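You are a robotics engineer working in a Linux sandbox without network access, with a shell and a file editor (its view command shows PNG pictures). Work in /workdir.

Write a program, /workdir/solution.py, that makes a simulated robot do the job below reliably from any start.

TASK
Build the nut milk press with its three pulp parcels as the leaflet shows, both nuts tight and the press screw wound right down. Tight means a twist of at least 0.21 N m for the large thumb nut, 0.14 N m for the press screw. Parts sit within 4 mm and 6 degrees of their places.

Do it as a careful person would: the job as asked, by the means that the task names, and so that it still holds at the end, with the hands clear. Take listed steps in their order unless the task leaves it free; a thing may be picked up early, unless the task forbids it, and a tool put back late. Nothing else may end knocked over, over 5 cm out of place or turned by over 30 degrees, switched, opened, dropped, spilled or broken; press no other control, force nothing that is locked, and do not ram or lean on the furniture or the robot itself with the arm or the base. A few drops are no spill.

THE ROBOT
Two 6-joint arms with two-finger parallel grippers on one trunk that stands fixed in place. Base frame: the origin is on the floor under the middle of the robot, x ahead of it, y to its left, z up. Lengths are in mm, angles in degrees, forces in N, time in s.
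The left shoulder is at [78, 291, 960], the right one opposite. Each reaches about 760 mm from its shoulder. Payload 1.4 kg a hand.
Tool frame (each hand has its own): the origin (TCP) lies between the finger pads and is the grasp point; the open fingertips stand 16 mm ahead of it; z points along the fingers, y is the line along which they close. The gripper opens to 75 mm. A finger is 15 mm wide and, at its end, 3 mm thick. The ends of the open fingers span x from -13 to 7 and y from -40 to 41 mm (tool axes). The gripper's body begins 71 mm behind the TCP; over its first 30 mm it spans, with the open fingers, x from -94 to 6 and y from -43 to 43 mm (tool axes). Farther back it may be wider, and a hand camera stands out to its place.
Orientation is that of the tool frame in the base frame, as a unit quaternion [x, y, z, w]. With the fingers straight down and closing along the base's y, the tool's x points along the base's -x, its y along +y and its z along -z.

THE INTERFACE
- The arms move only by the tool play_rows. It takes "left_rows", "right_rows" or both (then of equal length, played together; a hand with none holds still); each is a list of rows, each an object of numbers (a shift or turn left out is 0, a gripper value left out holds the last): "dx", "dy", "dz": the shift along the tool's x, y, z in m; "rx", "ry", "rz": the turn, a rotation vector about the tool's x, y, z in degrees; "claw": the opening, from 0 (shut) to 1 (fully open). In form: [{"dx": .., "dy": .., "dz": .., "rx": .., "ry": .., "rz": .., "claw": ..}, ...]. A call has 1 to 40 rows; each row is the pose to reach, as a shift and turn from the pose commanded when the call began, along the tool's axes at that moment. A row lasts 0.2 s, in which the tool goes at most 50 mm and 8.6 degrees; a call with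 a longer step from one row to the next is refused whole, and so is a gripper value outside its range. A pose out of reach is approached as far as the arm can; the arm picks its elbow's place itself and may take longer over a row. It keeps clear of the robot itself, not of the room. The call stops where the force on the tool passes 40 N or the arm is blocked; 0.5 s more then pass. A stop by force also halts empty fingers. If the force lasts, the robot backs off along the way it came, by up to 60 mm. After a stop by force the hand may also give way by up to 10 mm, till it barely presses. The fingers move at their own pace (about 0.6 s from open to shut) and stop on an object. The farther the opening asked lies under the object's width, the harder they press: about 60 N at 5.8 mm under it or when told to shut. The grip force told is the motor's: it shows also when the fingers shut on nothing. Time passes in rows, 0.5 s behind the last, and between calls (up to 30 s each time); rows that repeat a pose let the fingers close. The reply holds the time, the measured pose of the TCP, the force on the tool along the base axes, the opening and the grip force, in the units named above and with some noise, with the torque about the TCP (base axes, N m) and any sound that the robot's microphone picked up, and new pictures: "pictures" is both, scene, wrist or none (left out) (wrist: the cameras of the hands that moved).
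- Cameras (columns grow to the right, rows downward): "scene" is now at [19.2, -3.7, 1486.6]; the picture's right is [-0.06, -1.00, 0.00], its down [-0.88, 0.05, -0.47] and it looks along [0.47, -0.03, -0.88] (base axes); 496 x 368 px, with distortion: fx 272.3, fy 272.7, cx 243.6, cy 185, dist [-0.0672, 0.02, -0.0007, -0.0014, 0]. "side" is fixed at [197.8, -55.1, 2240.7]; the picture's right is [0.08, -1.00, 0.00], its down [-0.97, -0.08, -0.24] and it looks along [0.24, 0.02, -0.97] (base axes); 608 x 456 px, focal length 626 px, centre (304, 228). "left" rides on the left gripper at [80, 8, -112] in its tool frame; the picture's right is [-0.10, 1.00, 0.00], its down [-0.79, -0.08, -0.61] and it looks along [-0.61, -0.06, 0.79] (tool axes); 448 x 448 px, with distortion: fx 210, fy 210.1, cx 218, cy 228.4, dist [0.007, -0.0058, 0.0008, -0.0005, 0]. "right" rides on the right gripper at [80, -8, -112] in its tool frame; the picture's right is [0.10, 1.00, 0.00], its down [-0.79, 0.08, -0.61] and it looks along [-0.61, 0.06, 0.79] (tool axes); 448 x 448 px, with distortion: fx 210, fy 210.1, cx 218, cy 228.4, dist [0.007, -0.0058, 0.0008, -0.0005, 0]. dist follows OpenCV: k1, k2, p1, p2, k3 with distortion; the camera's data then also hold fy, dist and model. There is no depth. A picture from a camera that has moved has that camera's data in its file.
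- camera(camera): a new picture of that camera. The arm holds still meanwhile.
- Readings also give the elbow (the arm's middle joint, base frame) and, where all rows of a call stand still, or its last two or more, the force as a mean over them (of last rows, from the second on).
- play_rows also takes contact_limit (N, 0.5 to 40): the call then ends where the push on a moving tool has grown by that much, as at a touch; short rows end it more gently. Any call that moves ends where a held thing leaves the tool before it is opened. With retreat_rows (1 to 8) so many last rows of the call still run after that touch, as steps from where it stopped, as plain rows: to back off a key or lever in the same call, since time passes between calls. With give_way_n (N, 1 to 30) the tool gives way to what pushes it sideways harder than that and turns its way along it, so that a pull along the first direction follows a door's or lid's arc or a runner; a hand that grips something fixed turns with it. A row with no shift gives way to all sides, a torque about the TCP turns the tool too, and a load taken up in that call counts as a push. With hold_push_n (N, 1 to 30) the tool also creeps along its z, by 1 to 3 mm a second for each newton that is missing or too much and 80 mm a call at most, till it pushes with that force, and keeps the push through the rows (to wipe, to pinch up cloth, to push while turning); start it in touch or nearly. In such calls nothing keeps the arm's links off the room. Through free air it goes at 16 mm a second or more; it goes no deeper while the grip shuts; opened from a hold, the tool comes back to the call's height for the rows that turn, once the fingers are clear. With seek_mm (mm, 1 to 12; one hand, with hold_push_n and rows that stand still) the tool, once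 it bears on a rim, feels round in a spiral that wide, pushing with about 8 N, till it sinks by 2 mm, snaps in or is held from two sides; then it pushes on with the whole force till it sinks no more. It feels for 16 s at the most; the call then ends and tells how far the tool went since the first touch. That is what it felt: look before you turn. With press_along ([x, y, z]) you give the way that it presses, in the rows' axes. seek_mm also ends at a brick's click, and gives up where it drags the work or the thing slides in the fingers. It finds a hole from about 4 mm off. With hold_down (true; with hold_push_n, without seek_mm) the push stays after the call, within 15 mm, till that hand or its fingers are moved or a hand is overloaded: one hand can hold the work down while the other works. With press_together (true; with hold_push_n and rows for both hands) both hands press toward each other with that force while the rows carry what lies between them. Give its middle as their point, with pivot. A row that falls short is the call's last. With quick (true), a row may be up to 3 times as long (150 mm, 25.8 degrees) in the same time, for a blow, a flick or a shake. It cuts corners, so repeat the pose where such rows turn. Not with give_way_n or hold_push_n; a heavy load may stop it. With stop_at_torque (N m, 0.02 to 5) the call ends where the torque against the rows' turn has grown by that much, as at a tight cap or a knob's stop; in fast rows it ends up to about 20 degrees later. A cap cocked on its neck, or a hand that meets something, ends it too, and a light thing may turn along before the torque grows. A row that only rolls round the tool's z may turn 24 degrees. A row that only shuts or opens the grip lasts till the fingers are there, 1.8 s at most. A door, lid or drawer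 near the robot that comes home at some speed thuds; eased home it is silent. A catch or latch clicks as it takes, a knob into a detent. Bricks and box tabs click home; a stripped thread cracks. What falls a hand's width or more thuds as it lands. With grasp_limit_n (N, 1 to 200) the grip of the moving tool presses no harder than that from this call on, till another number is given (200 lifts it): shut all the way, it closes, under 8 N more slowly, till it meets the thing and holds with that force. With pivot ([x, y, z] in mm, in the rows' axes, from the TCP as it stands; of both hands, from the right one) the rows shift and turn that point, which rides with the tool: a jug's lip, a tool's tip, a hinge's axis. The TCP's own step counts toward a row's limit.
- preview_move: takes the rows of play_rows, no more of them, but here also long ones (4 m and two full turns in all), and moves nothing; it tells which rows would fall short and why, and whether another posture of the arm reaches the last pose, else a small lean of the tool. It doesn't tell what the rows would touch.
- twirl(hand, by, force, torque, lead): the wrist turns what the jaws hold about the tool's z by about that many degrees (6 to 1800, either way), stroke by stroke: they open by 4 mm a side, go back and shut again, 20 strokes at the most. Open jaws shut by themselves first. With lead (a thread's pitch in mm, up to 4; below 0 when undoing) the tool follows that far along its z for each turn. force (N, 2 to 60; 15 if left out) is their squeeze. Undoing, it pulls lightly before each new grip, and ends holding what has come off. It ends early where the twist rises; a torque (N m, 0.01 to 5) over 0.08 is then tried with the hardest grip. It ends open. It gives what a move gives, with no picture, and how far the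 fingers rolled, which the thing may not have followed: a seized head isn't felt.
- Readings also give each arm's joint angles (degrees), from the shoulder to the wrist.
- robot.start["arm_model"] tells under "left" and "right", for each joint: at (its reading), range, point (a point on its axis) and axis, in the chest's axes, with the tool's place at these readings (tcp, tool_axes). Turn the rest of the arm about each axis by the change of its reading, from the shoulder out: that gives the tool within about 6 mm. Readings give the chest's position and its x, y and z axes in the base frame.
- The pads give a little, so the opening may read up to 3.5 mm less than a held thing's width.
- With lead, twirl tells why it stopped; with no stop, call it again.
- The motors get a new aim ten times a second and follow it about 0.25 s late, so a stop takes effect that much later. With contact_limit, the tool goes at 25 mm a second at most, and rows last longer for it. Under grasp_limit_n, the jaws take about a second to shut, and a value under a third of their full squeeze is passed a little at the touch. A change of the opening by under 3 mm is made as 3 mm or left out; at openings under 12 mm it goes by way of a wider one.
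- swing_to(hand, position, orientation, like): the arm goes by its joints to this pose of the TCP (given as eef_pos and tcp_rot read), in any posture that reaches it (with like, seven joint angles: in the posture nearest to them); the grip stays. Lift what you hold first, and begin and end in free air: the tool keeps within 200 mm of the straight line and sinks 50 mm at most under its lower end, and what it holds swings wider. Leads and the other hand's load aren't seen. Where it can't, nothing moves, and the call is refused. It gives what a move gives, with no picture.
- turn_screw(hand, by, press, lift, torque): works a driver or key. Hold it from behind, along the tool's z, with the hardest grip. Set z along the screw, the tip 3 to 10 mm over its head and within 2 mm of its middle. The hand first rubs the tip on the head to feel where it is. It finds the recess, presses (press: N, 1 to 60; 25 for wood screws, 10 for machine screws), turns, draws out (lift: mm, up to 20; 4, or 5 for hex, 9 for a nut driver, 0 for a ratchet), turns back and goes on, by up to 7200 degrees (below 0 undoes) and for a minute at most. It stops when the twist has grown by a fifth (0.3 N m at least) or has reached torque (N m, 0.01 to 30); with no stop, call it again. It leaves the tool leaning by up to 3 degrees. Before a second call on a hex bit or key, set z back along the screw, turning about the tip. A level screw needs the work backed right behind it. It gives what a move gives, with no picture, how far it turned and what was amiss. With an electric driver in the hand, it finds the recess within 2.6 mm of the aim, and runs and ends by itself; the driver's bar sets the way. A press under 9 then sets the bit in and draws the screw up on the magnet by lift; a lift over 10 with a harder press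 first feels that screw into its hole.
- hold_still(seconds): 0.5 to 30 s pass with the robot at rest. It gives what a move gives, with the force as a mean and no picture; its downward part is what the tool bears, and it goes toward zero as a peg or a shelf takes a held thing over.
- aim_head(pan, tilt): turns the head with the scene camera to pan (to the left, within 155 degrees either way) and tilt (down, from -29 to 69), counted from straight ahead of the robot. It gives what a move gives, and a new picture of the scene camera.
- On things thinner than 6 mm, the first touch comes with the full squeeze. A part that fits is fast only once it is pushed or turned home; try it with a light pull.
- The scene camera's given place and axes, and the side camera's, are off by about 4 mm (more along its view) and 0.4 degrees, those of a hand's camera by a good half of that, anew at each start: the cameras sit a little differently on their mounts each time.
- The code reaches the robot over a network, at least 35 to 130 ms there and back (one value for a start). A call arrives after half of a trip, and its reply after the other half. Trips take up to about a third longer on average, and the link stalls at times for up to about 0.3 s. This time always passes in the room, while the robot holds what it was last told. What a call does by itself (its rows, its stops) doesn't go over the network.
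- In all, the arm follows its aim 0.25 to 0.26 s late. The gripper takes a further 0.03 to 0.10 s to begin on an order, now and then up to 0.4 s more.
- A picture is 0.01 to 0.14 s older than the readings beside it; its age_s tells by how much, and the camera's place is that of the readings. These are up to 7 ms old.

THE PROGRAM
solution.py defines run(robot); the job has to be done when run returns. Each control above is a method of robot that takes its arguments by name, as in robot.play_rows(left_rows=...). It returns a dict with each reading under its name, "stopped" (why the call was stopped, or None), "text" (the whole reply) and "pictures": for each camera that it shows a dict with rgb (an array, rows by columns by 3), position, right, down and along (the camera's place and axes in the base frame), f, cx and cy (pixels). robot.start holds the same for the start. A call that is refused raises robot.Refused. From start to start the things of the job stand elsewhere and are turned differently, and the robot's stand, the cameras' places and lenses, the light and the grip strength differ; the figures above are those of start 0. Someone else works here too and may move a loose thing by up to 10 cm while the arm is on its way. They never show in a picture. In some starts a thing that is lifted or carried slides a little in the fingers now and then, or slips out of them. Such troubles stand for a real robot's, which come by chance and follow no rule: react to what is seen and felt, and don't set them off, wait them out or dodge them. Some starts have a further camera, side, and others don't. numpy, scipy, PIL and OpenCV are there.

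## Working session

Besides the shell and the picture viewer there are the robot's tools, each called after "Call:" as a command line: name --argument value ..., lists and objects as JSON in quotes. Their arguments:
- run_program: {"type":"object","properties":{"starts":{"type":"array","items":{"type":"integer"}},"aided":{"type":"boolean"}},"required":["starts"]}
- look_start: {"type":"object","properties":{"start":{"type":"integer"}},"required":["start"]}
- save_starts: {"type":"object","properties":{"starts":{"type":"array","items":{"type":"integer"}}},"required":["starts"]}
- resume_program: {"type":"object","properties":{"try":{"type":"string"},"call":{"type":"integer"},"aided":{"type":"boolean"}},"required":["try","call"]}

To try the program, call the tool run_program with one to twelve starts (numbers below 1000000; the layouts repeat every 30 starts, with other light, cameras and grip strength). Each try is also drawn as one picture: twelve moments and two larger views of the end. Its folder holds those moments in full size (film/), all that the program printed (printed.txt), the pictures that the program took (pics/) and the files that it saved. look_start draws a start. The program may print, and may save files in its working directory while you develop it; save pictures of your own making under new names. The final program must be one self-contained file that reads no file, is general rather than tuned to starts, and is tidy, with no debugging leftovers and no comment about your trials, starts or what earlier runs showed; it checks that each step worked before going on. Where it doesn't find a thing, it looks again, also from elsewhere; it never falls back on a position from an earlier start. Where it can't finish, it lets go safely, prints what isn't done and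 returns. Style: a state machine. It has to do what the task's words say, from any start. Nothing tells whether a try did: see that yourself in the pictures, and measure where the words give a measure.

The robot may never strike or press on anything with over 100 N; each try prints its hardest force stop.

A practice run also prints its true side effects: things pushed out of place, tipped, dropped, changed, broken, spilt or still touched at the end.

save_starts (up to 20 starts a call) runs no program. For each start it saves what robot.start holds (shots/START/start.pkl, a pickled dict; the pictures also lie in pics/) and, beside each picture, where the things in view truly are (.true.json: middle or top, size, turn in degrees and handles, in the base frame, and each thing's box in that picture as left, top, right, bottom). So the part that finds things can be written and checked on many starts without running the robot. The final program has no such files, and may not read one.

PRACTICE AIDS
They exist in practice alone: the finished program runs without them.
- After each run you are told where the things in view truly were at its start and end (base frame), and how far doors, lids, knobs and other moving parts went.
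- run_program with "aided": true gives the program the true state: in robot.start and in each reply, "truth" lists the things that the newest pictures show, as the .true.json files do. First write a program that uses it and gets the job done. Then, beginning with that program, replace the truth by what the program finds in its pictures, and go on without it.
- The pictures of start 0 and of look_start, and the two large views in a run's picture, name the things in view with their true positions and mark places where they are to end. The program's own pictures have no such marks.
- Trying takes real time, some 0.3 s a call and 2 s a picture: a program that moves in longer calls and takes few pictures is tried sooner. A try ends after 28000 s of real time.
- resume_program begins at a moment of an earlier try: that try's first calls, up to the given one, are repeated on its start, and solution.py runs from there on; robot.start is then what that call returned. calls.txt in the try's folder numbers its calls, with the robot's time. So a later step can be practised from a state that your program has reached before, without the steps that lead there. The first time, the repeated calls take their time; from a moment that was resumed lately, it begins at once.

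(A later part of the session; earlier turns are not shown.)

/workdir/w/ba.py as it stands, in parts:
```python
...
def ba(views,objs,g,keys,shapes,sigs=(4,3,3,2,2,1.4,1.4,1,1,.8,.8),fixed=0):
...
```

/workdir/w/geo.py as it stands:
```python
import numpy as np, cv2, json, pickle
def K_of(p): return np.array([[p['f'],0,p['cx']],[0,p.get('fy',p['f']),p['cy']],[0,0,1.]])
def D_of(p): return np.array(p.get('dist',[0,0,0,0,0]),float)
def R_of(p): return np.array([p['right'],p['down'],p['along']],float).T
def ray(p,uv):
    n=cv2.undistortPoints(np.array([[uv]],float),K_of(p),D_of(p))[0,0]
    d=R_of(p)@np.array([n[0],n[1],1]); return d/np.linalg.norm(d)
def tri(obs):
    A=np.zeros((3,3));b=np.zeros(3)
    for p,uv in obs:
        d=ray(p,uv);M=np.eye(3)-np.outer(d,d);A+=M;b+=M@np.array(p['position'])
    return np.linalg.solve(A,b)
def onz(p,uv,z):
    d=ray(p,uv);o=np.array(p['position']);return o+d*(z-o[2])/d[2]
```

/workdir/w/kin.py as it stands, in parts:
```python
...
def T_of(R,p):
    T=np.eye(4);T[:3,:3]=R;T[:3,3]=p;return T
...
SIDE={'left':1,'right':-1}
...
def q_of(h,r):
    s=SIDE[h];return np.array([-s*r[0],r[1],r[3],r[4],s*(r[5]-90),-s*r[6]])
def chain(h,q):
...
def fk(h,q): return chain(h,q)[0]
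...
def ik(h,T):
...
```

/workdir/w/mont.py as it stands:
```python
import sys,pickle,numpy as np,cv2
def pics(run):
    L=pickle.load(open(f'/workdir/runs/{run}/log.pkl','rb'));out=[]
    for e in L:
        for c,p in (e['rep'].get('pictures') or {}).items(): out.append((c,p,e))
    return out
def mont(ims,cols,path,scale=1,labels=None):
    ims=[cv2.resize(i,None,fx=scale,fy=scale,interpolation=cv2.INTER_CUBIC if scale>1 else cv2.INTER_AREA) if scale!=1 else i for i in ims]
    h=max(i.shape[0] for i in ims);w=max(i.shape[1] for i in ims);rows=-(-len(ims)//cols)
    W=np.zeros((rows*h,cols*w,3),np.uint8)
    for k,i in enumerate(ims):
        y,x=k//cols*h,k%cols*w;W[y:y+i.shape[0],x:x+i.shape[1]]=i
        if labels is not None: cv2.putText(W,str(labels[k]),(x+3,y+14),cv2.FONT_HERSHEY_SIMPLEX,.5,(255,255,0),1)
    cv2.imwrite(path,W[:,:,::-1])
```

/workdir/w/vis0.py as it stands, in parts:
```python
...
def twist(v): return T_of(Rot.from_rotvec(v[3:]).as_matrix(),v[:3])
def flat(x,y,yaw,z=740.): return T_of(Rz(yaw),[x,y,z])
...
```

View /workdir/w/a.png

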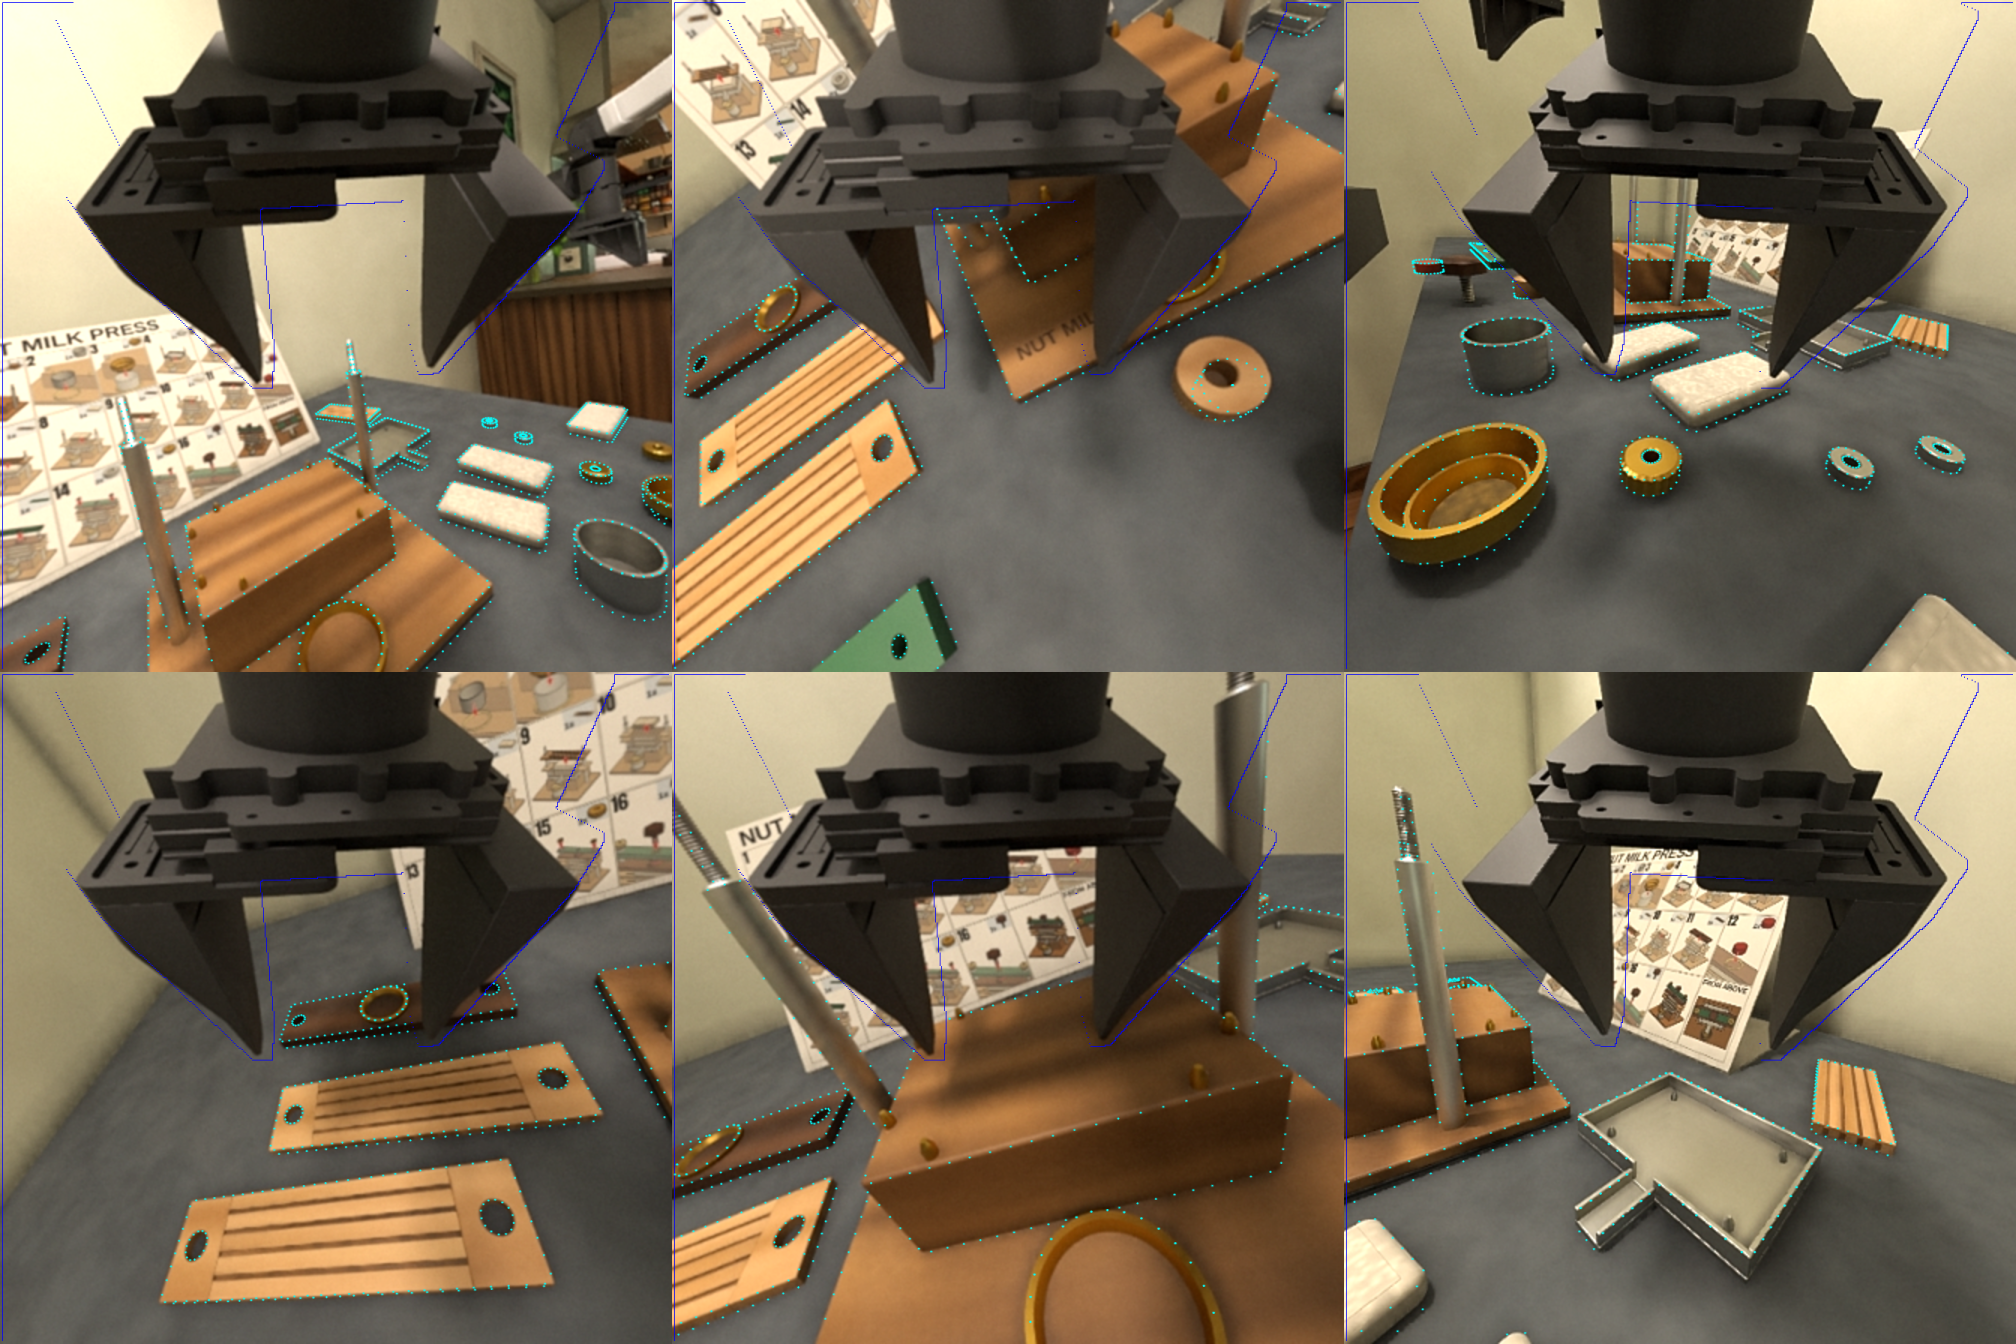

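```bash
cd /workdir/w; cat > ba2.py <<'E'
from ba import *
views,objs,g=pickle.load(open('ba.pkl','rb'))
g.update(pl=14,pw=158,pd=112,py=27.7,ph=68,px=97,pr=7,sh=177.5,sr=4,ry=-59.5,ro=31.7,ri=28.7,rh=18,hx=97,hr=8.3,hr2=8.3,bt=12,bro=22.5,bri=19.5,gh=4.6,gro=9,gri=5.5,pand=96,panw=2,spw=22,sph=11,cupi=25,sv1=24,hor=17,hoi=5.5,hoh=25)
v=views[27]
import geo
p=dict(f=v.f[0],fy=v.f[1],cx=v.c[0],cy=v.c[1],dist=v.dist,right=v.T[:3,0],down=v.T[:3,1],along=v.T[:3,2],position=v.T[:3,3])
o=geo.onz(p,(447-(1221-672)/1.5,447-373/1.5),765);print(o);objs[-1][1]=flat(o[0],o[1],0)
views=[v for v in views if v.T[2,3]<1010 or np.random.rand()<.4]
keys=[k for k in g if not k.startswith(('pin','k'))]
ba(views,objs,g,keys,shapes,sigs=(1,1,.8,.8,.7,.7,.7,.7,.7,.7))
print([(n,T[:2,3]) for n,T in objs])
pickle.dump((views,objs,g),open('ba2.pkl','wb'))
E
time python3 ba2.py; cat > err.py <<'E'
from ba import *
from scipy.optimize import least_squares
views,objs,g=pickle.load(open('ba.pkl','rb'))
for ri,run in enumerate(('005_start62','005_start32')):
  L=pickle.load(open(f'../runs/{run}/log.pkl','rb'));qs=[];last={}
  for e in L:
    last.update(e['rep'])
    for c in (e['rep'].get('pictures') or {}): qs.append((c,q_of(c,last[c+'_joint angles']),ik(c,e['cmd'][c])))
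  V=views[51*ri:51*ri+51]
  for h in SIDE:
    print(run,h)
    for v,(c,q,qc) in zip(V,qs):
        if c!=h: continue
        E=inv(CAM[c]);q0=ik(h,v.T0@E);q1=ik(h,v.T@E)
        print(q0,'  d',q1-q0, (v.T@E)[:3,3]-(v.T0@E)[:3,3])
E
python3 err.py | awk 'NR<22 || NR>41' | head -90
```

```text
[305.85 340.57 765.  ]
1 0.797
1 0.807
0.8 0.78
0.8 0.781
0.7 0.76
0.7 0.761
0.7 0.762
0.7 0.762
0.7 0.763
0.7 0.764
{'pl': 13.63, 'pw': 157.81, 'pd': 112.65, 'py': 27.93, 'ph': 67.16, 'px': 97.6, 'pr': 7.39, 'sh': 177.26, 'sr': 3.56, 'ry': -60.41, 'ro': 31.13, 'ri': 30.38, 'rh': 18.32, 'hx': 97.03, 'hr': 8.09, 'hr2': 7.71, 'bt': 10.49, 'bro': 21.06, 'bri': 21.05, 'gh': 4.17, 'gro': 10.86, 'gri': 5.91, 'gt': 13.76, 'pand': 95.91, 'panw': 0.14, 'spw': 19.33, 'sph': 10.53, 'cupi': 25.05, 'sv1': 24.42, 'svz': 12.08, 'svi': 25.19, 'svi2': 21.58, 'coli': 4.26, 'nuti': 4.37, 'nutr': 14.61, 'nutz': 5.82, 'hor': 19.06, 'hoi': 6.5, 'hoh': 23.89}
[('press base', array([437., 300.])), ('catch cup', array([254.29, 124.57])), ('brass sieve', array([224.39,   7.41])), ('drip pan', array([537.17,  77.01])), ('short drain rack', array([705.58,  14.1 ])), ('pulp parcel', array([359.91, 114.62])), ('long press rack', array([382.79, 623.07])), ('pulp parcel', array([382.43,  30.62])), ('long press rack', array([465.01, 565.79])), ('pulp parcel', array([ 322.05, -164.01])), ('pressing board', array([567.99, 579.78])), ('red thrust block', array([193.12, 519.6 ])), ('green cross bar', array([283.46, 641.59])), ('steel collar', array([454.13, -87.78])), ('steel collar', array([392.55, -64.47])), ('large thumb nut', array([296.01, -13.92])), ('holder', array([306.33, 340.43]))]
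005_start62 left
[ 20.56 -28.46 132.81  44.12 -34.77  49.05]   d [-0.31 -0.19 -0.62  0.49 -0.18 -0.18] [ 0.48 -1.8   3.85]
[ -5.89  -7.27 113.34  49.16  11.28 -59.28]   d [ 0.56  0.29 -0.8   0.14 -0.19  0.7 ] [2.76 2.61 2.77]
[ 32.46 -12.43 104.74  65.18 -19.79   9.69]   d [ 0.59  1.09 -1.56  0.56 -0.74  0.78] [3.19 3.5  3.41]
[ 68.95  -3.4  118.78  67.34 -46.39  17.18]   d [ 0.33  2.03 -1.59  0.47 -0.67  1.48] [ 2.02  6.58 -0.19]
[-13.42  14.55  84.95  67.44   3.29   8.8 ]   d [-0.4   0.77 -1.44  0.5   0.12 -0.21] [ 3.34 -3.13  2.06]
[ 16.01 -32.74 130.96  51.87 -11.36 108.95]   d [-0.78 -0.16 -0.51  0.47  0.27 -0.46] [ 0.32 -2.66  2.8 ]
[ -9.55 -11.41 107.2   57.01   2.97  43.3 ]   d [-0.51  0.28 -1.    0.47  0.11 -0.14] [ 1.6  -2.73  3.79]
[  6.98 -17.4  106.09  68.79   9.48 -70.69]   d [ 0.78  0.04 -0.63 -0.01 -0.53  1.14] [0.98 2.46 3.27]
[  0.72  -5.08 107.24  55.96   2.23  73.62]   d [-0.54 -0.04 -0.44  0.21  0.32 -0.45] [ 0.9  -2.27  2.59]
[ 50.42  13.3   94.16  76.18 -36.42  13.17]   d [ 0.2   1.64 -1.86  0.5  -0.47  1.19] [ 3.98  5.66 -0.37]
[ 50.17  13.18  98.3   73.41 -44.2   15.56]   d [ 0.4   1.57 -1.71  0.94 -0.48  1.02] [2.37 5.01 0.09]
[ -0.87  -4.05 111.23  45.34 -11.01  26.35]   d [-0.32  0.51 -1.17  0.59  0.05 -0.19] [ 2.6  -1.87  3.12]
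[ -4.65   5.68 100.38  56.53  10.77  24.36]   d [ 0.01  0.82 -1.45  0.49 -0.22  0.19] [ 4.48 -0.78  2.31]
[-10.54   9.13  92.71  66.76   6.2   11.47]   d [-0.19  0.56 -1.17  0.32  0.33  0.06] [ 3.64 -0.73  2.45]
[ 9.53  8.28 81.35 81.29 -4.37 93.06]   d [-0.45  0.02 -0.29  0.03 -0.05 -0.13] [ 1.38 -2.65  1.26]
[  7.02   7.61  82.3   82.39  -4.2  116.57]   d [ 0.04 -0.36  0.11 -0.03 -0.3   0.07] [-0.62 -0.76  1.37]
[  6.64   7.45  82.62  82.51  -4.18 116.87]   d [ 0.04 -0.38  0.15 -0.06 -0.37  0.06] [-0.62 -0.93  1.31]
[  6.07   7.43  82.63  82.8   -4.13 116.92]   d [ 0.03 -0.5   0.32 -0.17 -0.39  0.06] [-0.85 -1.06  1.23]
[-26.24 -21.87 118.66  67.79  22.3  -68.65]   d [ 0.69 -0.47 -0.26 -0.17  0.03  0.98] [1.61 2.57 3.09]
[-23.02 -11.1  116.27  60.45  15.83  62.79]   d [-1.18 -0.07 -0.16  0.09  0.52 -0.64] [-0.4  -4.36  1.61]
005_start62 right
[38.97 44.91 74.12 20.23 -1.55  3.91]   d [-0.31  2.36 -3.36  4.53 -0.67 -1.35] [  0.21  -7.67 -10.75]
[ 42.84  45.64  85.01   1.29 -16.46  14.56]   d [-0.51  1.97 -1.93  2.78 -0.54 -1.71] [  2.11  -8.83 -13.46]
[60.79 43.49 80.85 52.51 -0.95  1.94]   d [ 0.15  1.72 -1.26  2.52 -3.57 -0.06] [  4.44 -11.19  -5.09]
[ 61.82  13.31 128.37   7.76  -1.79   2.44]   d [-1.06  1.78 -1.01  2.8  -0.66 -2.16] [  4.75 -12.6   -9.37]
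[50.63 50.71 72.11 55.88 -0.39  0.97]   d [-0.65  1.92 -2.27  3.17 -0.85 -1.45] [ 2.69 -9.88 -3.3 ]
[ 50.36  16.08 129.47  -1.07  -1.13   0.57]   d [-0.85  1.61 -1.3   3.07 -0.4  -2.12] [  1.87 -10.87  -8.85]
[35.6  46.43 76.46 45.77 -0.24 -0.2 ]   d [-0.54  2.03 -3.26  4.54 -0.5  -1.57] [-0.99 -9.12 -1.54]
[ 35.81  19.01 134.15 -18.7   -0.98   0.27]   d [-0.67  1.34 -1.64  3.59 -0.22 -1.99] [-0.  -8.5 -8.9]
[27.33 31.8  97.45 49.59 -0.23  1.36]   d [-0.13  0.8  -1.47  3.31 -0.89 -0.71] [-4.16 -6.52  2.8 ]
[ 26.66  45.96  89.66 -16.54  -0.87   1.06]   d [-1.22  2.39 -3.71  4.67  1.61 -1.81] [  5.24  -8.28 -13.93]
[ 78.58  30.9  104.07 -15.42  -6.31   3.58]   d [-1.26  1.02  0.12  3.12  1.19 -2.72] [  8.24 -13.06 -20.3 ]
005_start32 left
[ 20.14 -28.37 133.1   43.58 -34.45  48.87]   d [ 0.44 -0.06 -0.55  0.45 -0.31  0.12] [0.35 1.31 3.14]
[ -5.64  -7.14 113.18  49.33  11.33 -58.94]   d [ 0.55 -0.19 -0.24  0.23 -0.26  0.37] [0.02 2.43 1.98]
[ 32.06 -11.37 104.34  64.86 -19.65   9.5 ]   d [ 0.74  0.89 -1.21  0.53 -0.42  0.64] [1.55 4.21 2.21]
[ 68.86  -3.7  119.06  67.01 -46.23  17.01]   d [ 0.56  1.84 -1.16  0.39 -0.39  1.48] [ 0.24  5.94 -1.59]
[-13.69  14.31  85.55  66.85   3.62   8.85]   d [ 0.01  0.47 -1.1   0.52  0.34 -0.14] [2.45 0.37 2.3 ]
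[ 16.22 -32.94 131.34  51.47 -11.55 108.8 ]   d [ 0.05  0.29 -0.98  0.35 -0.26 -0.1 ] [2.06 0.07 4.52]
[ -9.81 -11.51 106.82  57.38   3.03  42.99]   d [ 0.05  0.31 -1.    0.33  0.17  0.01] [2.38 0.35 3.93]
[  6.91 -17.35 105.86  68.85   9.4  -70.68]   d [ 0.29 -0.14 -0.34  0.26 -0.29  0.34] [-0.54  0.49  2.12]
[  0.58  -4.89 107.25  55.88   2.46  73.33]   d [-0.04 -0.18 -0.24 -0.24  0.35 -0.29] [1.45 0.72 2.88]
[ 50.76  13.1   94.26  76.68 -36.54  13.82]   d [ 0.38  1.24 -1.19  0.34 -0.17  1.11] [ 1.5   5.13 -1.41]
[ 50.4   12.83  98.41  73.66 -44.12  15.57]   d [ 0.68  1.42 -1.38  0.98 -0.17  1.04] [ 0.1   5.47 -0.84]
[ -1.32  -4.22 111.85  45.24 -10.7   25.77]   d [ 0.11  0.38 -0.9   0.47  0.16 -0.15] [2.09 0.97 2.44]
[ -4.77   5.48 100.53  56.72  10.85  24.25]   d [ 0.37  0.56 -1.16  0.36 -0.01  0.23] [3.55 1.99 2.53]
[-10.93   9.38  91.2   67.72   6.26  11.15]   d [ 0.08  0.3  -0.88  0.34  0.67 -0.03] [2.48 1.88 2.64]
[ 9.66  7.68 80.96 82.29 -4.27 93.08]   d [ 0.07  0.1  -0.45 -0.29 -0.14  0.05] [2.71 0.47 1.81]
[  7.03   7.24  82.47  82.92  -4.11 116.76]   d [ 0.4   0.09 -0.44 -0.23 -0.48  0.1 ] [2.2  1.26 1.77]
[  6.41   6.9   83.12  82.91  -4.08 116.87]   d [ 0.44  0.09 -0.52 -0.19 -0.54  0.11] [2.29 1.33 2.1 ]
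[  6.26   6.96  83.    82.99  -4.06 116.85]   d [ 0.4  -0.05 -0.3  -0.3  -0.51  0.08] [1.91 1.11 1.86]
[-26.08 -21.69 118.31  68.17  22.14 -68.64]   d [ 0.3  -0.52 -0.15  0.3   0.15  0.16] [-0.47  2.06  2.36]
[-23.17 -11.66 116.12  60.76  15.88  62.46]   d [-0.46 -0.13 -0.46  0.07  0.48 -0.16] [ 1.32 -1.53  3.44]
[-31.64  -6.56 127.03  51.51  29.44  56.64]   d [ 0.14 -0.28 -0.17 -0.2   0.34  0.31] [1.95 0.51 2.59]
[ 32.56 -33.5  128.11  53.84 -18.29  77.79]   d [ 1.07  0.53 -0.8   0.08 -0.94  0.51] [1.52 3.22 3.24]
[ -1.49  11.54  96.53  55.1   22.27 -35.43]   d [ 0.49 -0.08 -0.32  0.03 -0.2   0.33] [0.89 2.66 1.92]
[ 32.03  -3.88 104.36  59.68 -21.29  24.65]   d [ 0.65  0.79 -0.96  0.33 -0.45  0.51] [1.69 3.96 1.13]
[  2.39 -33.34 142.83  21.31 -11.02  30.67]   d [ 0.41 -0.2  -0.51  0.38 -0.19 -0.17] [0.52 1.41 3.5 ]
[  1.99  -6.1  130.76  -0.7    4.68  21.67]   d [ 0.47 -0.16 -0.18 -0.09 -0.56  0.15] [1.   1.86 2.55]
[  4.38  33.11 108.25  58.26  28.17  20.58]   d [ 0.12 -0.18  0.28 -1.52  0.18  0.49] [ 3.7   1.56 -2.16]
[  4.99  28.53 114.66  36.86  21.82  28.61]   d [-0.02 -0.02 -0.12 -0.52  0.18  0.16] [2.91 0.68 0.38]
[-53.33  15.13 119.56  63.53  11.12   8.97]   d [-0.54 -0.47  0.93 -1.09  1.22 -0.45] [ 0.91  0.99 -1.66]
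[-44.61 -23.54 144.56  48.51   3.6   21.21]   d [-1.24 -0.65  0.21  0.21  1.59 -1.01] [-0.38  0.97  1.33]
[20.85 45.73 29.16 85.39 13.64 18.96]   d [ 0.43  3.05 -5.98  2.52 -0.84  0.37] [3.79 3.06 0.47]
[28.92 33.74 85.32 41.71 12.54 25.54]   d [ 0.26  1.06 -1.47  0.49 -0.64  0.04] [ 3.49  2.26 -1.61]
[  1.46  22.01 105.41  29.53   8.83  14.22]   d [-0.28  0.   -0.39  0.11  0.   -0.13] [ 1.99 -1.99  1.78]
[ -5.47  19.74 121.74   6.34   9.17   6.67]   d [-0.17 -0.7   1.01 -1.51  0.01 -0.17] [ 0.79 -1.37  1.9 ]
[31.47 43.13 55.08 86.68 21.9  14.15]   d [ 0.52  0.96 -1.47 -0.43 -0.63  0.77] [ 3.83  5.27 -2.41]
[40.37 32.16 98.68 48.73 22.04 26.1 ]   d [ 0.31  1.3  -1.68  0.5  -0.78  0.61] [ 3.72  3.53 -2.58]
[38.23 41.82 84.31 51.3  22.02 23.93]   d [ 0.12  0.87 -1.04 -0.18 -0.75  0.28] [ 4.15  2.13 -3.13]
[ 49.04  28.27 101.16  43.97  22.12  35.41]   d [ 0.25  1.24 -1.56  0.22 -0.79  0.48] [ 3.97  4.44 -2.55]
[  3.36   1.56 145.34  36.43  12.9   38.92]   d [ 0.1  -0.48  0.11 -0.52  0.27  0.17] [2.36 1.29 0.87]
[34.55 20.85 78.49 78.88 20.59 31.46]   d [ 0.51  0.97 -1.41 -0.34 -0.62  0.87] [ 4.4   5.45 -0.75]
005_start32 right
[39.02 45.23 74.48 19.48 -1.52  4.19]   d [-0.43  2.03 -2.64  4.07 -0.37 -1.47] [ -0.52  -8.72 -11.3 ]
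[ 43.06  46.1   84.98   0.69 -16.42  14.6 ]   d [-0.47  0.91 -1.01  3.78 -0.15 -1.8 ] [ -3.12 -11.68 -11.67]
[61.31 43.24 81.43 52.05 -1.1   2.51]   d [ 0.25  1.32 -0.54  2.21 -3.47  0.09] [  2.73 -12.24  -5.12]
[ 61.45  13.13 128.02   8.3   -1.68   2.33]   d [-0.87  1.42 -0.49  2.66 -0.32 -2.12] [  1.76 -13.32  -9.58]
[50.45 49.72 73.57 55.5  -0.34  0.91]   d [-0.65  1.4  -1.4   2.83 -0.53 -1.41] [  0.66 -10.66  -2.74]
[ 50.66  15.79 130.02  -1.42  -0.98   1.08]   d [ 0.97  2.61 -1.72  2.54 -2.17 -0.51] [ -2.71  -3.72 -12.11]
[35.87 45.97 76.9  45.91  0.05  0.28]   d [-0.51  1.65 -2.51  4.15 -0.18 -1.6 ] [-2.85 -9.09 -1.74]
[ 36.19  18.17 134.07 -17.64  -0.81   0.73]   d [-0.58  1.32 -1.21  3.17  0.09 -1.94] [-2.01 -8.02 -9.97]
[27.09 31.45 97.62 49.91  0.05  1.6 ]   d [-0.11  0.52 -1.06  3.17 -0.47 -0.73] [-5.93 -5.88  2.96]
[ 26.94  45.74  90.19 -16.91  -0.71   1.29]   d [-1.5   1.31 -2.55  5.13  2.64 -2.46] [  0.95 -10.87 -12.17]
[ 78.09  30.44 104.73 -15.55  -5.89   3.26]   d [-1.28  0.91  0.68  2.43  1.27 -2.54] [  7.7  -13.8  -20.89]
real	0m32.506s
user	0m31.671s
sys	0m0.972s
```

```bash
cd /workdir/w; cat > err2.py <<'E'
from ba import *
from scipy.optimize import least_squares
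views,objs,g=pickle.load(open('ba.pkl','rb'))
def load(h,q):
    T,P,A=chain(h,q);cg=[(P[1]+P[2])/2,(P[2]+P[3])/2,P[4],xf(T,np.array([-44,0,-90.]))];m=[1.4,1.0,.7,.7];tau=np.zeros(6)
    for c,mm,nj in zip(cg,m,(2,3,5,6)):
        tau[:nj]+=(np.cross(c-P[:nj],[0,0,-9.81*mm])*A[:nj]).sum(1)/1000
    return tau
def model(h,q,lag,x):
    o=T_of(np.eye(3),[60,300*SIDE[h],960])
    return o@twist(np.r_[x[:3],np.radians(x[3:6])])@inv(o)@fk(h,q+x[6:12]+x[18:24]*load(h,q)+x[24:30]*np.tanh(2*lag)+x[30:36]*q/100)@twist(np.r_[x[12:15],np.radians(x[15:18])])
for ri,run in enumerate(('005_start62','005_start32')):
  L=pickle.load(open(f'../runs/{run}/log.pkl','rb'));qs=[];last={}
  for e in L:
    last.update(e['rep'])
    for c in (e['rep'].get('pictures') or {}): qs.append((c,q_of(c,last[c+'_joint angles']),ik(c,e['cmd'][c])))
  V=views[51*ri:51*ri+51]
  for h in SIDE:
    E=inv(CAM[h]);D=[(ik(h,v.T0@E),(qc-q)*(i<14 or h=='right'),v.T@E) for i,(v,(c,q,qc)) in enumerate(zip(V,qs)) if c==h and i not in(25,42,45,49)]
    for name,pr in dict(tool=[3]*3+[.5]*3+[1e-4]*6+[5]*3+[3]*3+[1e-4]*18,off=[3]*3+[.5]*3+[2]*6+[5]*3+[3]*3+[1e-4]*18,flex=[3]*3+[.5]*3+[2]*6+[5]*3+[3]*3+[.3]*6+[1e-4]*12,all=[3]*3+[.5]*3+[2]*6+[5]*3+[3]*3+[.3]*6+[.3]*6+[1]*6).items():
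        pr=np.array(pr)
        def res(x):
            out=[]
            for q,lag,T in D:
                M=model(h,q,lag,x*pr);out.append(np.r_[T[:3,3]-M[:3,3],5*Rot.from_matrix(M[:3,:3].T@T[:3,:3]).as_rotvec(degrees=True)])
            return np.r_[np.ravel(out),x]
        r=least_squares(res,np.zeros(36),loss='soft_l1',max_nfev=12);R=r.fun[:-36].reshape(-1,6)
        print(run,h,name,'rms',R.std(0)/[1,1,1,5,5,5]);
        if name in('flex','all'): print('   ',*(r.x*pr).reshape(6,6))
E
time python3 err2.py
```

```text
005_start62 left tool rms [0.93 1.43 1.46 0.3  0.29 0.18]
005_start62 left off rms [0.66 1.2  0.82 0.21 0.25 0.2 ]
005_start62 left flex rms [0.69 1.16 0.68 0.14 0.22 0.18]
    [-1.51  3.05  1.71 -0.04 -1.09 -0.03] [-0.42  0.99  0.17 -0.56  0.06 -0.08] [-3.51 -0.55  0.86  0.05 -0.02 -0.03] [ 0.    0.03 -0.05  0.55  0.82  0.  ] [-0. -0.  0. -0. -0. -0.] [-0. -0.  0. -0. -0. -0.]
005_start62 left all rms [0.59 1.04 0.64 0.12 0.2  0.15]
    [-1.86  2.66  1.85 -0.02 -1.17 -0.02] [-0.4   0.8  -0.65 -0.55  0.05 -0.06] [-3.48 -0.49  1.37  0.05 -0.05  0.  ] [ 0.    0.1  -0.03  0.52  0.04  0.  ] [-0.24 -0.05 -0.04 -0.06 -0.12 -0.03] [ 0.02 -0.5   0.52  0.19 -0.73 -0.07]
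005_start62 right tool rms [1.16 1.77 0.69 0.38 0.35 0.35]
005_start62 right off rms [0.87 1.26 1.   0.29 0.34 0.2 ]
005_start62 right flex rms [0.9  1.08 1.13 0.29 0.18 0.2 ]
    [ 8.49  2.04  0.55 -0.46 -0.99 -0.01] [-0.1   0.38 -0.02  2.02 -1.08 -0.03] [ 1.09  3.2   0.5  -1.18  0.26 -0.83] [ 0.    0.01  0.15  0.42 -0.03  0.  ] [-0.  0.  0. -0. -0. -0.] [ 0. -0.  0. -0.  0.  0.]
005_start62 right all rms [0.54 1.25 0.78 0.24 0.14 0.13]
    [ 9.38  3.79  0.31 -0.47 -1.05 -0.02] [-0.26 -0.35  0.34  2.13 -1.1  -0.06] [ 2.83  2.31  1.04 -1.23  0.39 -0.74] [-0.    0.06  0.12  0.09 -0.02  0.  ] [-0.11 -0.06 -0.11 -0.33 -0.03 -0.08] [ 0.41  0.17  0.07 -0.51  0.33  0.64]
005_start32 left tool rms [0.99 1.37 1.41 0.34 0.3  0.19]
005_start32 left off rms [0.62 1.08 0.68 0.24 0.27 0.21]
005_start32 left flex rms [0.64 1.05 0.54 0.17 0.25 0.2 ]
    [-1.35  3.07  2.23 -0.13 -1.1  -0.02] [-0.37  1.05  0.08 -0.63  0.1  -0.02] [-1.17  1.06  0.79 -0.28  0.06 -0.33] [ 0.    0.03 -0.03  0.53  0.74 -0.  ] [-0. -0.  0. -0. -0. -0.] [-0. -0.  0. -0. -0. -0.]
005_start32 left all rms [0.51 0.95 0.54 0.15 0.25 0.16]
    [-1.78  2.68  2.57 -0.1  -1.16 -0.02] [-0.34  0.93 -0.69 -0.75  0.07  0.01] [-1.13  1.19  1.12 -0.28  0.04 -0.3 ] [-0.    0.08  0.01  0.49  0.03 -0.  ] [-0.25 -0.04 -0.05 -0.08 -0.13 -0.06] [-0.08 -0.4   0.47  0.27 -0.66 -0.07]
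005_start32 right tool rms [0.9  2.27 0.76 0.36 0.35 0.32]
005_start32 right off rms [0.93 1.15 0.89 0.21 0.28 0.14]
005_start32 right flex rms [1.16 1.11 0.96 0.24 0.17 0.14]
    [ 5.38  3.1  -0.23 -0.46 -0.83 -0.02] [-0.35  0.78 -0.58  2.12  0.8  -0.53] [ 0.34 -1.88 -0.9   0.36  0.07 -0.66] [-0.   -0.03  0.28  0.28 -0.    0.  ] [-0. -0.  0. -0. -0. -0.] [-0. -0.  0. -0.  0. -0.]
005_start32 right all rms [1.11 0.83 0.66 0.19 0.11 0.11]
    [ 8.38  3.68 -0.19 -0.49 -0.82 -0.02] [-0.37  0.07  0.49  2.34  1.38 -0.55] [ 0.39 -2.98  0.09  0.95 -0.16 -0.5 ] [ 0.   -0.02  0.25  0.04 -0.01 -0.  ] [-0.08  0.02 -0.15 -0.31  0.01 -0.05] [ 0.32  0.06 -0.3  -0.54  0.07  0.2 ]
real	1m21.378s
user	1m27.138s
sys	0m0.639s
```

```bash
cd /workdir; ls -la . w runs; cat w/kin.py
```

```text
.:
total 36
drwxr-xr-x  7 agent agent 4096 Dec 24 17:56 .
drwxr-xr-x 22 root  root  4096 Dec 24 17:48 ..
drwxr-xr-x  2 agent agent 4096 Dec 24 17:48 pics
drwxr-xr-x  7 agent agent 4096 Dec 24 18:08 runs
drwxr-xr-x 32 agent agent 4096 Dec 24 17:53 shots
-rw-r--r--  1 agent agent 7483 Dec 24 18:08 solution.py
drwxr-xr-x  3 agent agent 4096 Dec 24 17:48 start0
drwxr-xr-x  2 agent agent 4096 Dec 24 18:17 w

runs:
total 28
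drwxr-xr-x 7 agent agent 4096 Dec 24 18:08 .
drwxr-xr-x 7 agent agent 4096 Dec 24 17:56 ..
drwxr-xr-x 4 agent agent 4096 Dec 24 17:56 003_start2
drwxr-xr-x 4 agent agent 4096 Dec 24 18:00 004_start0
drwxr-xr-x 4 agent agent 4096 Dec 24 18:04 005_start32
drwxr-xr-x 4 agent agent 4096 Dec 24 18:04 005_start62
drwxr-xr-x 4 agent agent 4096 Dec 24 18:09 006_start62

w:
total 533440
drwxr-xr-x 2 agent agent      4096 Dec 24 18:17 .
drwxr-xr-x 7 agent agent      4096 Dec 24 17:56 ..
-rw-r--r-- 1 agent agent   3415214 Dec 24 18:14 a.png
-rw-r--r-- 1 agent agent   2013409 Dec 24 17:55 b.png
-rw-r--r-- 1 agent agent 327707575 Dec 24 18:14 ba.pkl
-rw-r--r-- 1 agent agent      2631 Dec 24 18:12 ba.py
-rw-r--r-- 1 agent agent 205622288 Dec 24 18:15 ba2.pkl
-rw-r--r-- 1 agent agent       800 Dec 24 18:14 ba2.py
-rw-r--r-- 1 agent agent       611 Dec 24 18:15 err.py
-rw-r--r-- 1 agent agent      1807 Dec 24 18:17 err2.py
-rw-r--r-- 1 agent agent       682 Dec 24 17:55 geo.py
-rw-r--r-- 1 agent agent      5355 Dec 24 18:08 kin.py
-rw-r--r-- 1 agent agent      1894 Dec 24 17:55 lib0.py
-rw-r--r-- 1 agent agent   2585493 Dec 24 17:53 m0.png
-rw-r--r-- 1 agent agent   2479473 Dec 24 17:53 m1.png
-rw-r--r-- 1 agent agent   2327259 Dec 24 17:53 m2.png
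-rw-r--r-- 1 agent agent       792 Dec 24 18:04 mont.py
-rw-r--r-- 1 agent agent      2636 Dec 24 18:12 shapes0.py
-rw-r--r-- 1 agent agent       642 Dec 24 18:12 t1.py
-rw-r--r-- 1 agent agent       988 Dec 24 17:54 tab.py
-rw-r--r-- 1 agent agent      7577 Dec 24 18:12 vis0.py
-rw-r--r-- 1 agent agent       694 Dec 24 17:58 zero.py
import numpy as np, json, pickle, time
from scipy.spatial.transform import Rotation as Rot
np.set_printoptions(precision=2,suppress=True,linewidth=200)
def T_of(R,p):
    T=np.eye(4);T[:3,:3]=R;T[:3,3]=p;return T
def Rx(a):
    c,s=np.cos(np.radians(a)),np.sin(np.radians(a));return np.array([[1,0,0],[0,c,-s],[0,s,c]])
def Ry(a):
    c,s=np.cos(np.radians(a)),np.sin(np.radians(a));return np.array([[c,0,s],[0,1,0],[-s,0,c]])
def Rz(a):
    c,s=np.cos(np.radians(a)),np.sin(np.radians(a));return np.array([[c,-s,0],[s,c,0],[0,0,1]])
DOWN=np.diag([-1.,1,-1])
SIDE={'left':1,'right':-1}
def tool(pos,heading,tilt=0.,roll=0.):
    return T_of(Rz(heading)@Ry(-tilt)@DOWN@Rz(roll),pos)
def q_of(h,r):
    s=SIDE[h];return np.array([-s*r[0],r[1],r[3],r[4],s*(r[5]-90),-s*r[6]])
def chain(h,q):
    o=np.array([60.,300*SIDE[h],960]);R=Rz(q[0]);P=[o];A=[R[:,2]]
    p=o+R@[20,0,0];P.append(p);A.append(R[:,1])
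    R=R@Ry(q[1]);p=p+R@[0,0,264];P.append(p);A.append(R[:,1])
    R=R@Ry(q[2]-90);p=p+R@[245,0,60];P.append(p);A.append(R[:,1])
    R=R@Ry(q[3]-90);p=p+R@[0,0,-74];P.append(p);A.append(R[:,0])
    R=R@Rx(q[4])@DOWN;P.append(p);A.append(R[:,2])
    R=R@Rz(q[5]);p=p+R@[44,0,166.3]
    return T_of(R,p),np.array(P),np.array(A)
def fk(h,q): return chain(h,q)[0]
def jac(h,q):
    T,P,A=chain(h,q);return np.vstack([np.cross(A,T[:3,3]-P).T/1000,A.T])
LO=np.array([-140,-88,15,-88,-88,-118.]);HI=np.array([140,118,175,88,88,118.])
def ik(h,T):
    R=T[:3,:3];w=T[:3,3]-R@[44,0,166.3]-[60,300*SIDE[h],960]
    a=np.degrees(np.arctan2(w[1],w[0]));M=Rz(-a)@R;z=M[:,2]
    q5=np.degrees(np.arcsin(np.clip(z[1],-1,1)));p=np.degrees(np.arctan2(-z[0],-z[2]))
    N=(Ry(p)@Rx(q5)@DOWN).T@M;q6=np.degrees(np.arctan2(N[1,0],N[0,0]))
    j=Rz(-a)@w+Ry(p)@[0,0,74]-[20,0,0];d=np.hypot(j[0],j[2]);L=np.hypot(245,60)
    c=(d*d-264**2-L*L)/(2*264*L)
    if abs(c)>1: return None
    e=np.arccos(c);q2=np.degrees(np.arctan2(j[0],j[2])-np.arctan2(L*np.sin(e),264+L*c))
    q3=np.degrees(e+np.arctan2(60,245))
    return np.array([a,q2,q3,p+180-q2-q3,q5,q6])
def ok(q,m=0): return q is not None and (q>=LO+m).all() and (q<=HI-m).all()
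class Bot:
    def __init__(s,robot):
        s.r=robot;s.last=dict(robot.start);s.cmd={h:s.pose(h) for h in SIDE};s.log=[]
    def upd(s,rep,tag=None):
        s.last.update(rep)
        s.log.append(dict(tag=tag,cmd={h:s.cmd[h].copy() for h in SIDE},rep={k:v for k,v in rep.items()}))
        return rep
    def save(s,name='log.pkl'): pickle.dump(s.log,open(name,'wb'))
    def pose(s,h):
        return T_of(Rot.from_quat(s.last[h+'_tcp_rot']).as_matrix(),s.last[h+'_eef_pos'])
    def q(s,h): return q_of(h,s.last[h+'_joint angles'])
    def swing(s,h,T,tag=None):
        rep=s.r.swing_to(hand=h,position=[float(v) for v in T[:3,3]],orientation=[float(v) for v in Rot.from_matrix(T[:3,:3]).as_quat()])
        s.cmd[h]=T.copy();return s.upd(rep,tag)
    def play(s,h,Ts,claw=None,tag=None,**kw):
        rows=[];I=np.linalg.inv(s.cmd[h])
        for T in Ts:
            D=I@T;r=Rot.from_matrix(D[:3,:3]).as_rotvec(degrees=True);p=D[:3,3]/1000
            row=dict(dx=p[0],dy=p[1],dz=p[2],rx=r[0],ry=r[1],rz=r[2])
            if claw is not None: row['claw']=claw
            rows.append({k:float(v) for k,v in row.items()})
        rep=s.r.play_rows(**{h+'_rows':rows},**kw)
        s.cmd[h]=Ts[-1].copy()
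        short=[v for k,v in rep.items() if 'out of reach' in k]
        if rep['stopped'] or short:
            print('STOP',rep['stopped'],short);s.cmd[h]=T_of(Rot.from_quat(rep[h+'_tcp_rot']).as_matrix(),rep[h+'_eef_pos'])
        return s.upd(rep,tag)
    def line(s,A,B,step=30.,astep=6.):
        rv=Rot.from_matrix(A[:3,:3].T@B[:3,:3]).as_rotvec()
        n=int(max(1,np.ceil(np.linalg.norm(B[:3,3]-A[:3,3])/step),np.ceil(np.degrees(np.linalg.norm(rv))/astep)))
        return [T_of(A[:3,:3]@Rot.from_rotvec(rv*i/n).as_matrix(),A[:3,3]+(B[:3,3]-A[:3,3])*i/n) for i in range(1,n+1)]
    def go(s,h,T,claw=None,step=30.,astep=6.,hold=0,tag=None,**kw):
        assert ok(ik(h,T)),(T,ik(h,T))
        Ts=s.line(s.cmd[h],T,step,astep)+[T]*hold
        for i in range(0,len(Ts),40):
            rep=s.play(h,Ts[i:i+40],claw,tag,**kw)
            if rep['stopped']: break
        return rep
    def goj(s,h,T,claw=None,hold=0,tag=None,speed=1.,**kw):
        a,b=ik(h,s.cmd[h]),ik(h,T);assert ok(b),(T,b)
        n=1
        while True:
            Ts=[fk(h,a+(b-a)*i/n) for i in range(n+1)]
            if all(np.linalg.norm(A[:3,3]-B[:3,3])<45*speed and np.degrees(Rot.from_matrix(A[:3,:3].T@B[:3,:3]).magnitude())<8*speed for A,B in zip(Ts,Ts[1:])): break
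            n+=1
        Ts=Ts[1:]+[T]*hold
        for i in range(0,len(Ts),40):
            rep=s.play(h,Ts[i:i+40],claw,tag,**kw)
            if rep['stopped']: break
        return rep
    def pic(s,cam,tag=None):
        return s.upd(s.r.camera(camera=cam),tag)['pictures'][cam]
    def show(s,h,msg=''):
        print(msg,'t',s.last['clock'],'pos',np.array(s.last[h+'_eef_pos']),'lag',ik(h,s.cmd[h])-s.q(h),'F',s.last[h+'_force'],'M',s.last[h+'_wrist_torque'],'open',s.last[h+'_opening'],s.last[h+'_gripper_force'])

def aimed(target,dist,heading,tilt,roll):
    T=tool([0,0,0],heading,tilt,roll);R=T[:3,:3]
    T[:3,3]=np.array(target,float)-R@(np.array([80,0,-112])+dist*np.array([-0.2,0,0.98]))
    return T
def shift(T,d):
    T=T.copy();T[:3,3]+=d;return T
```

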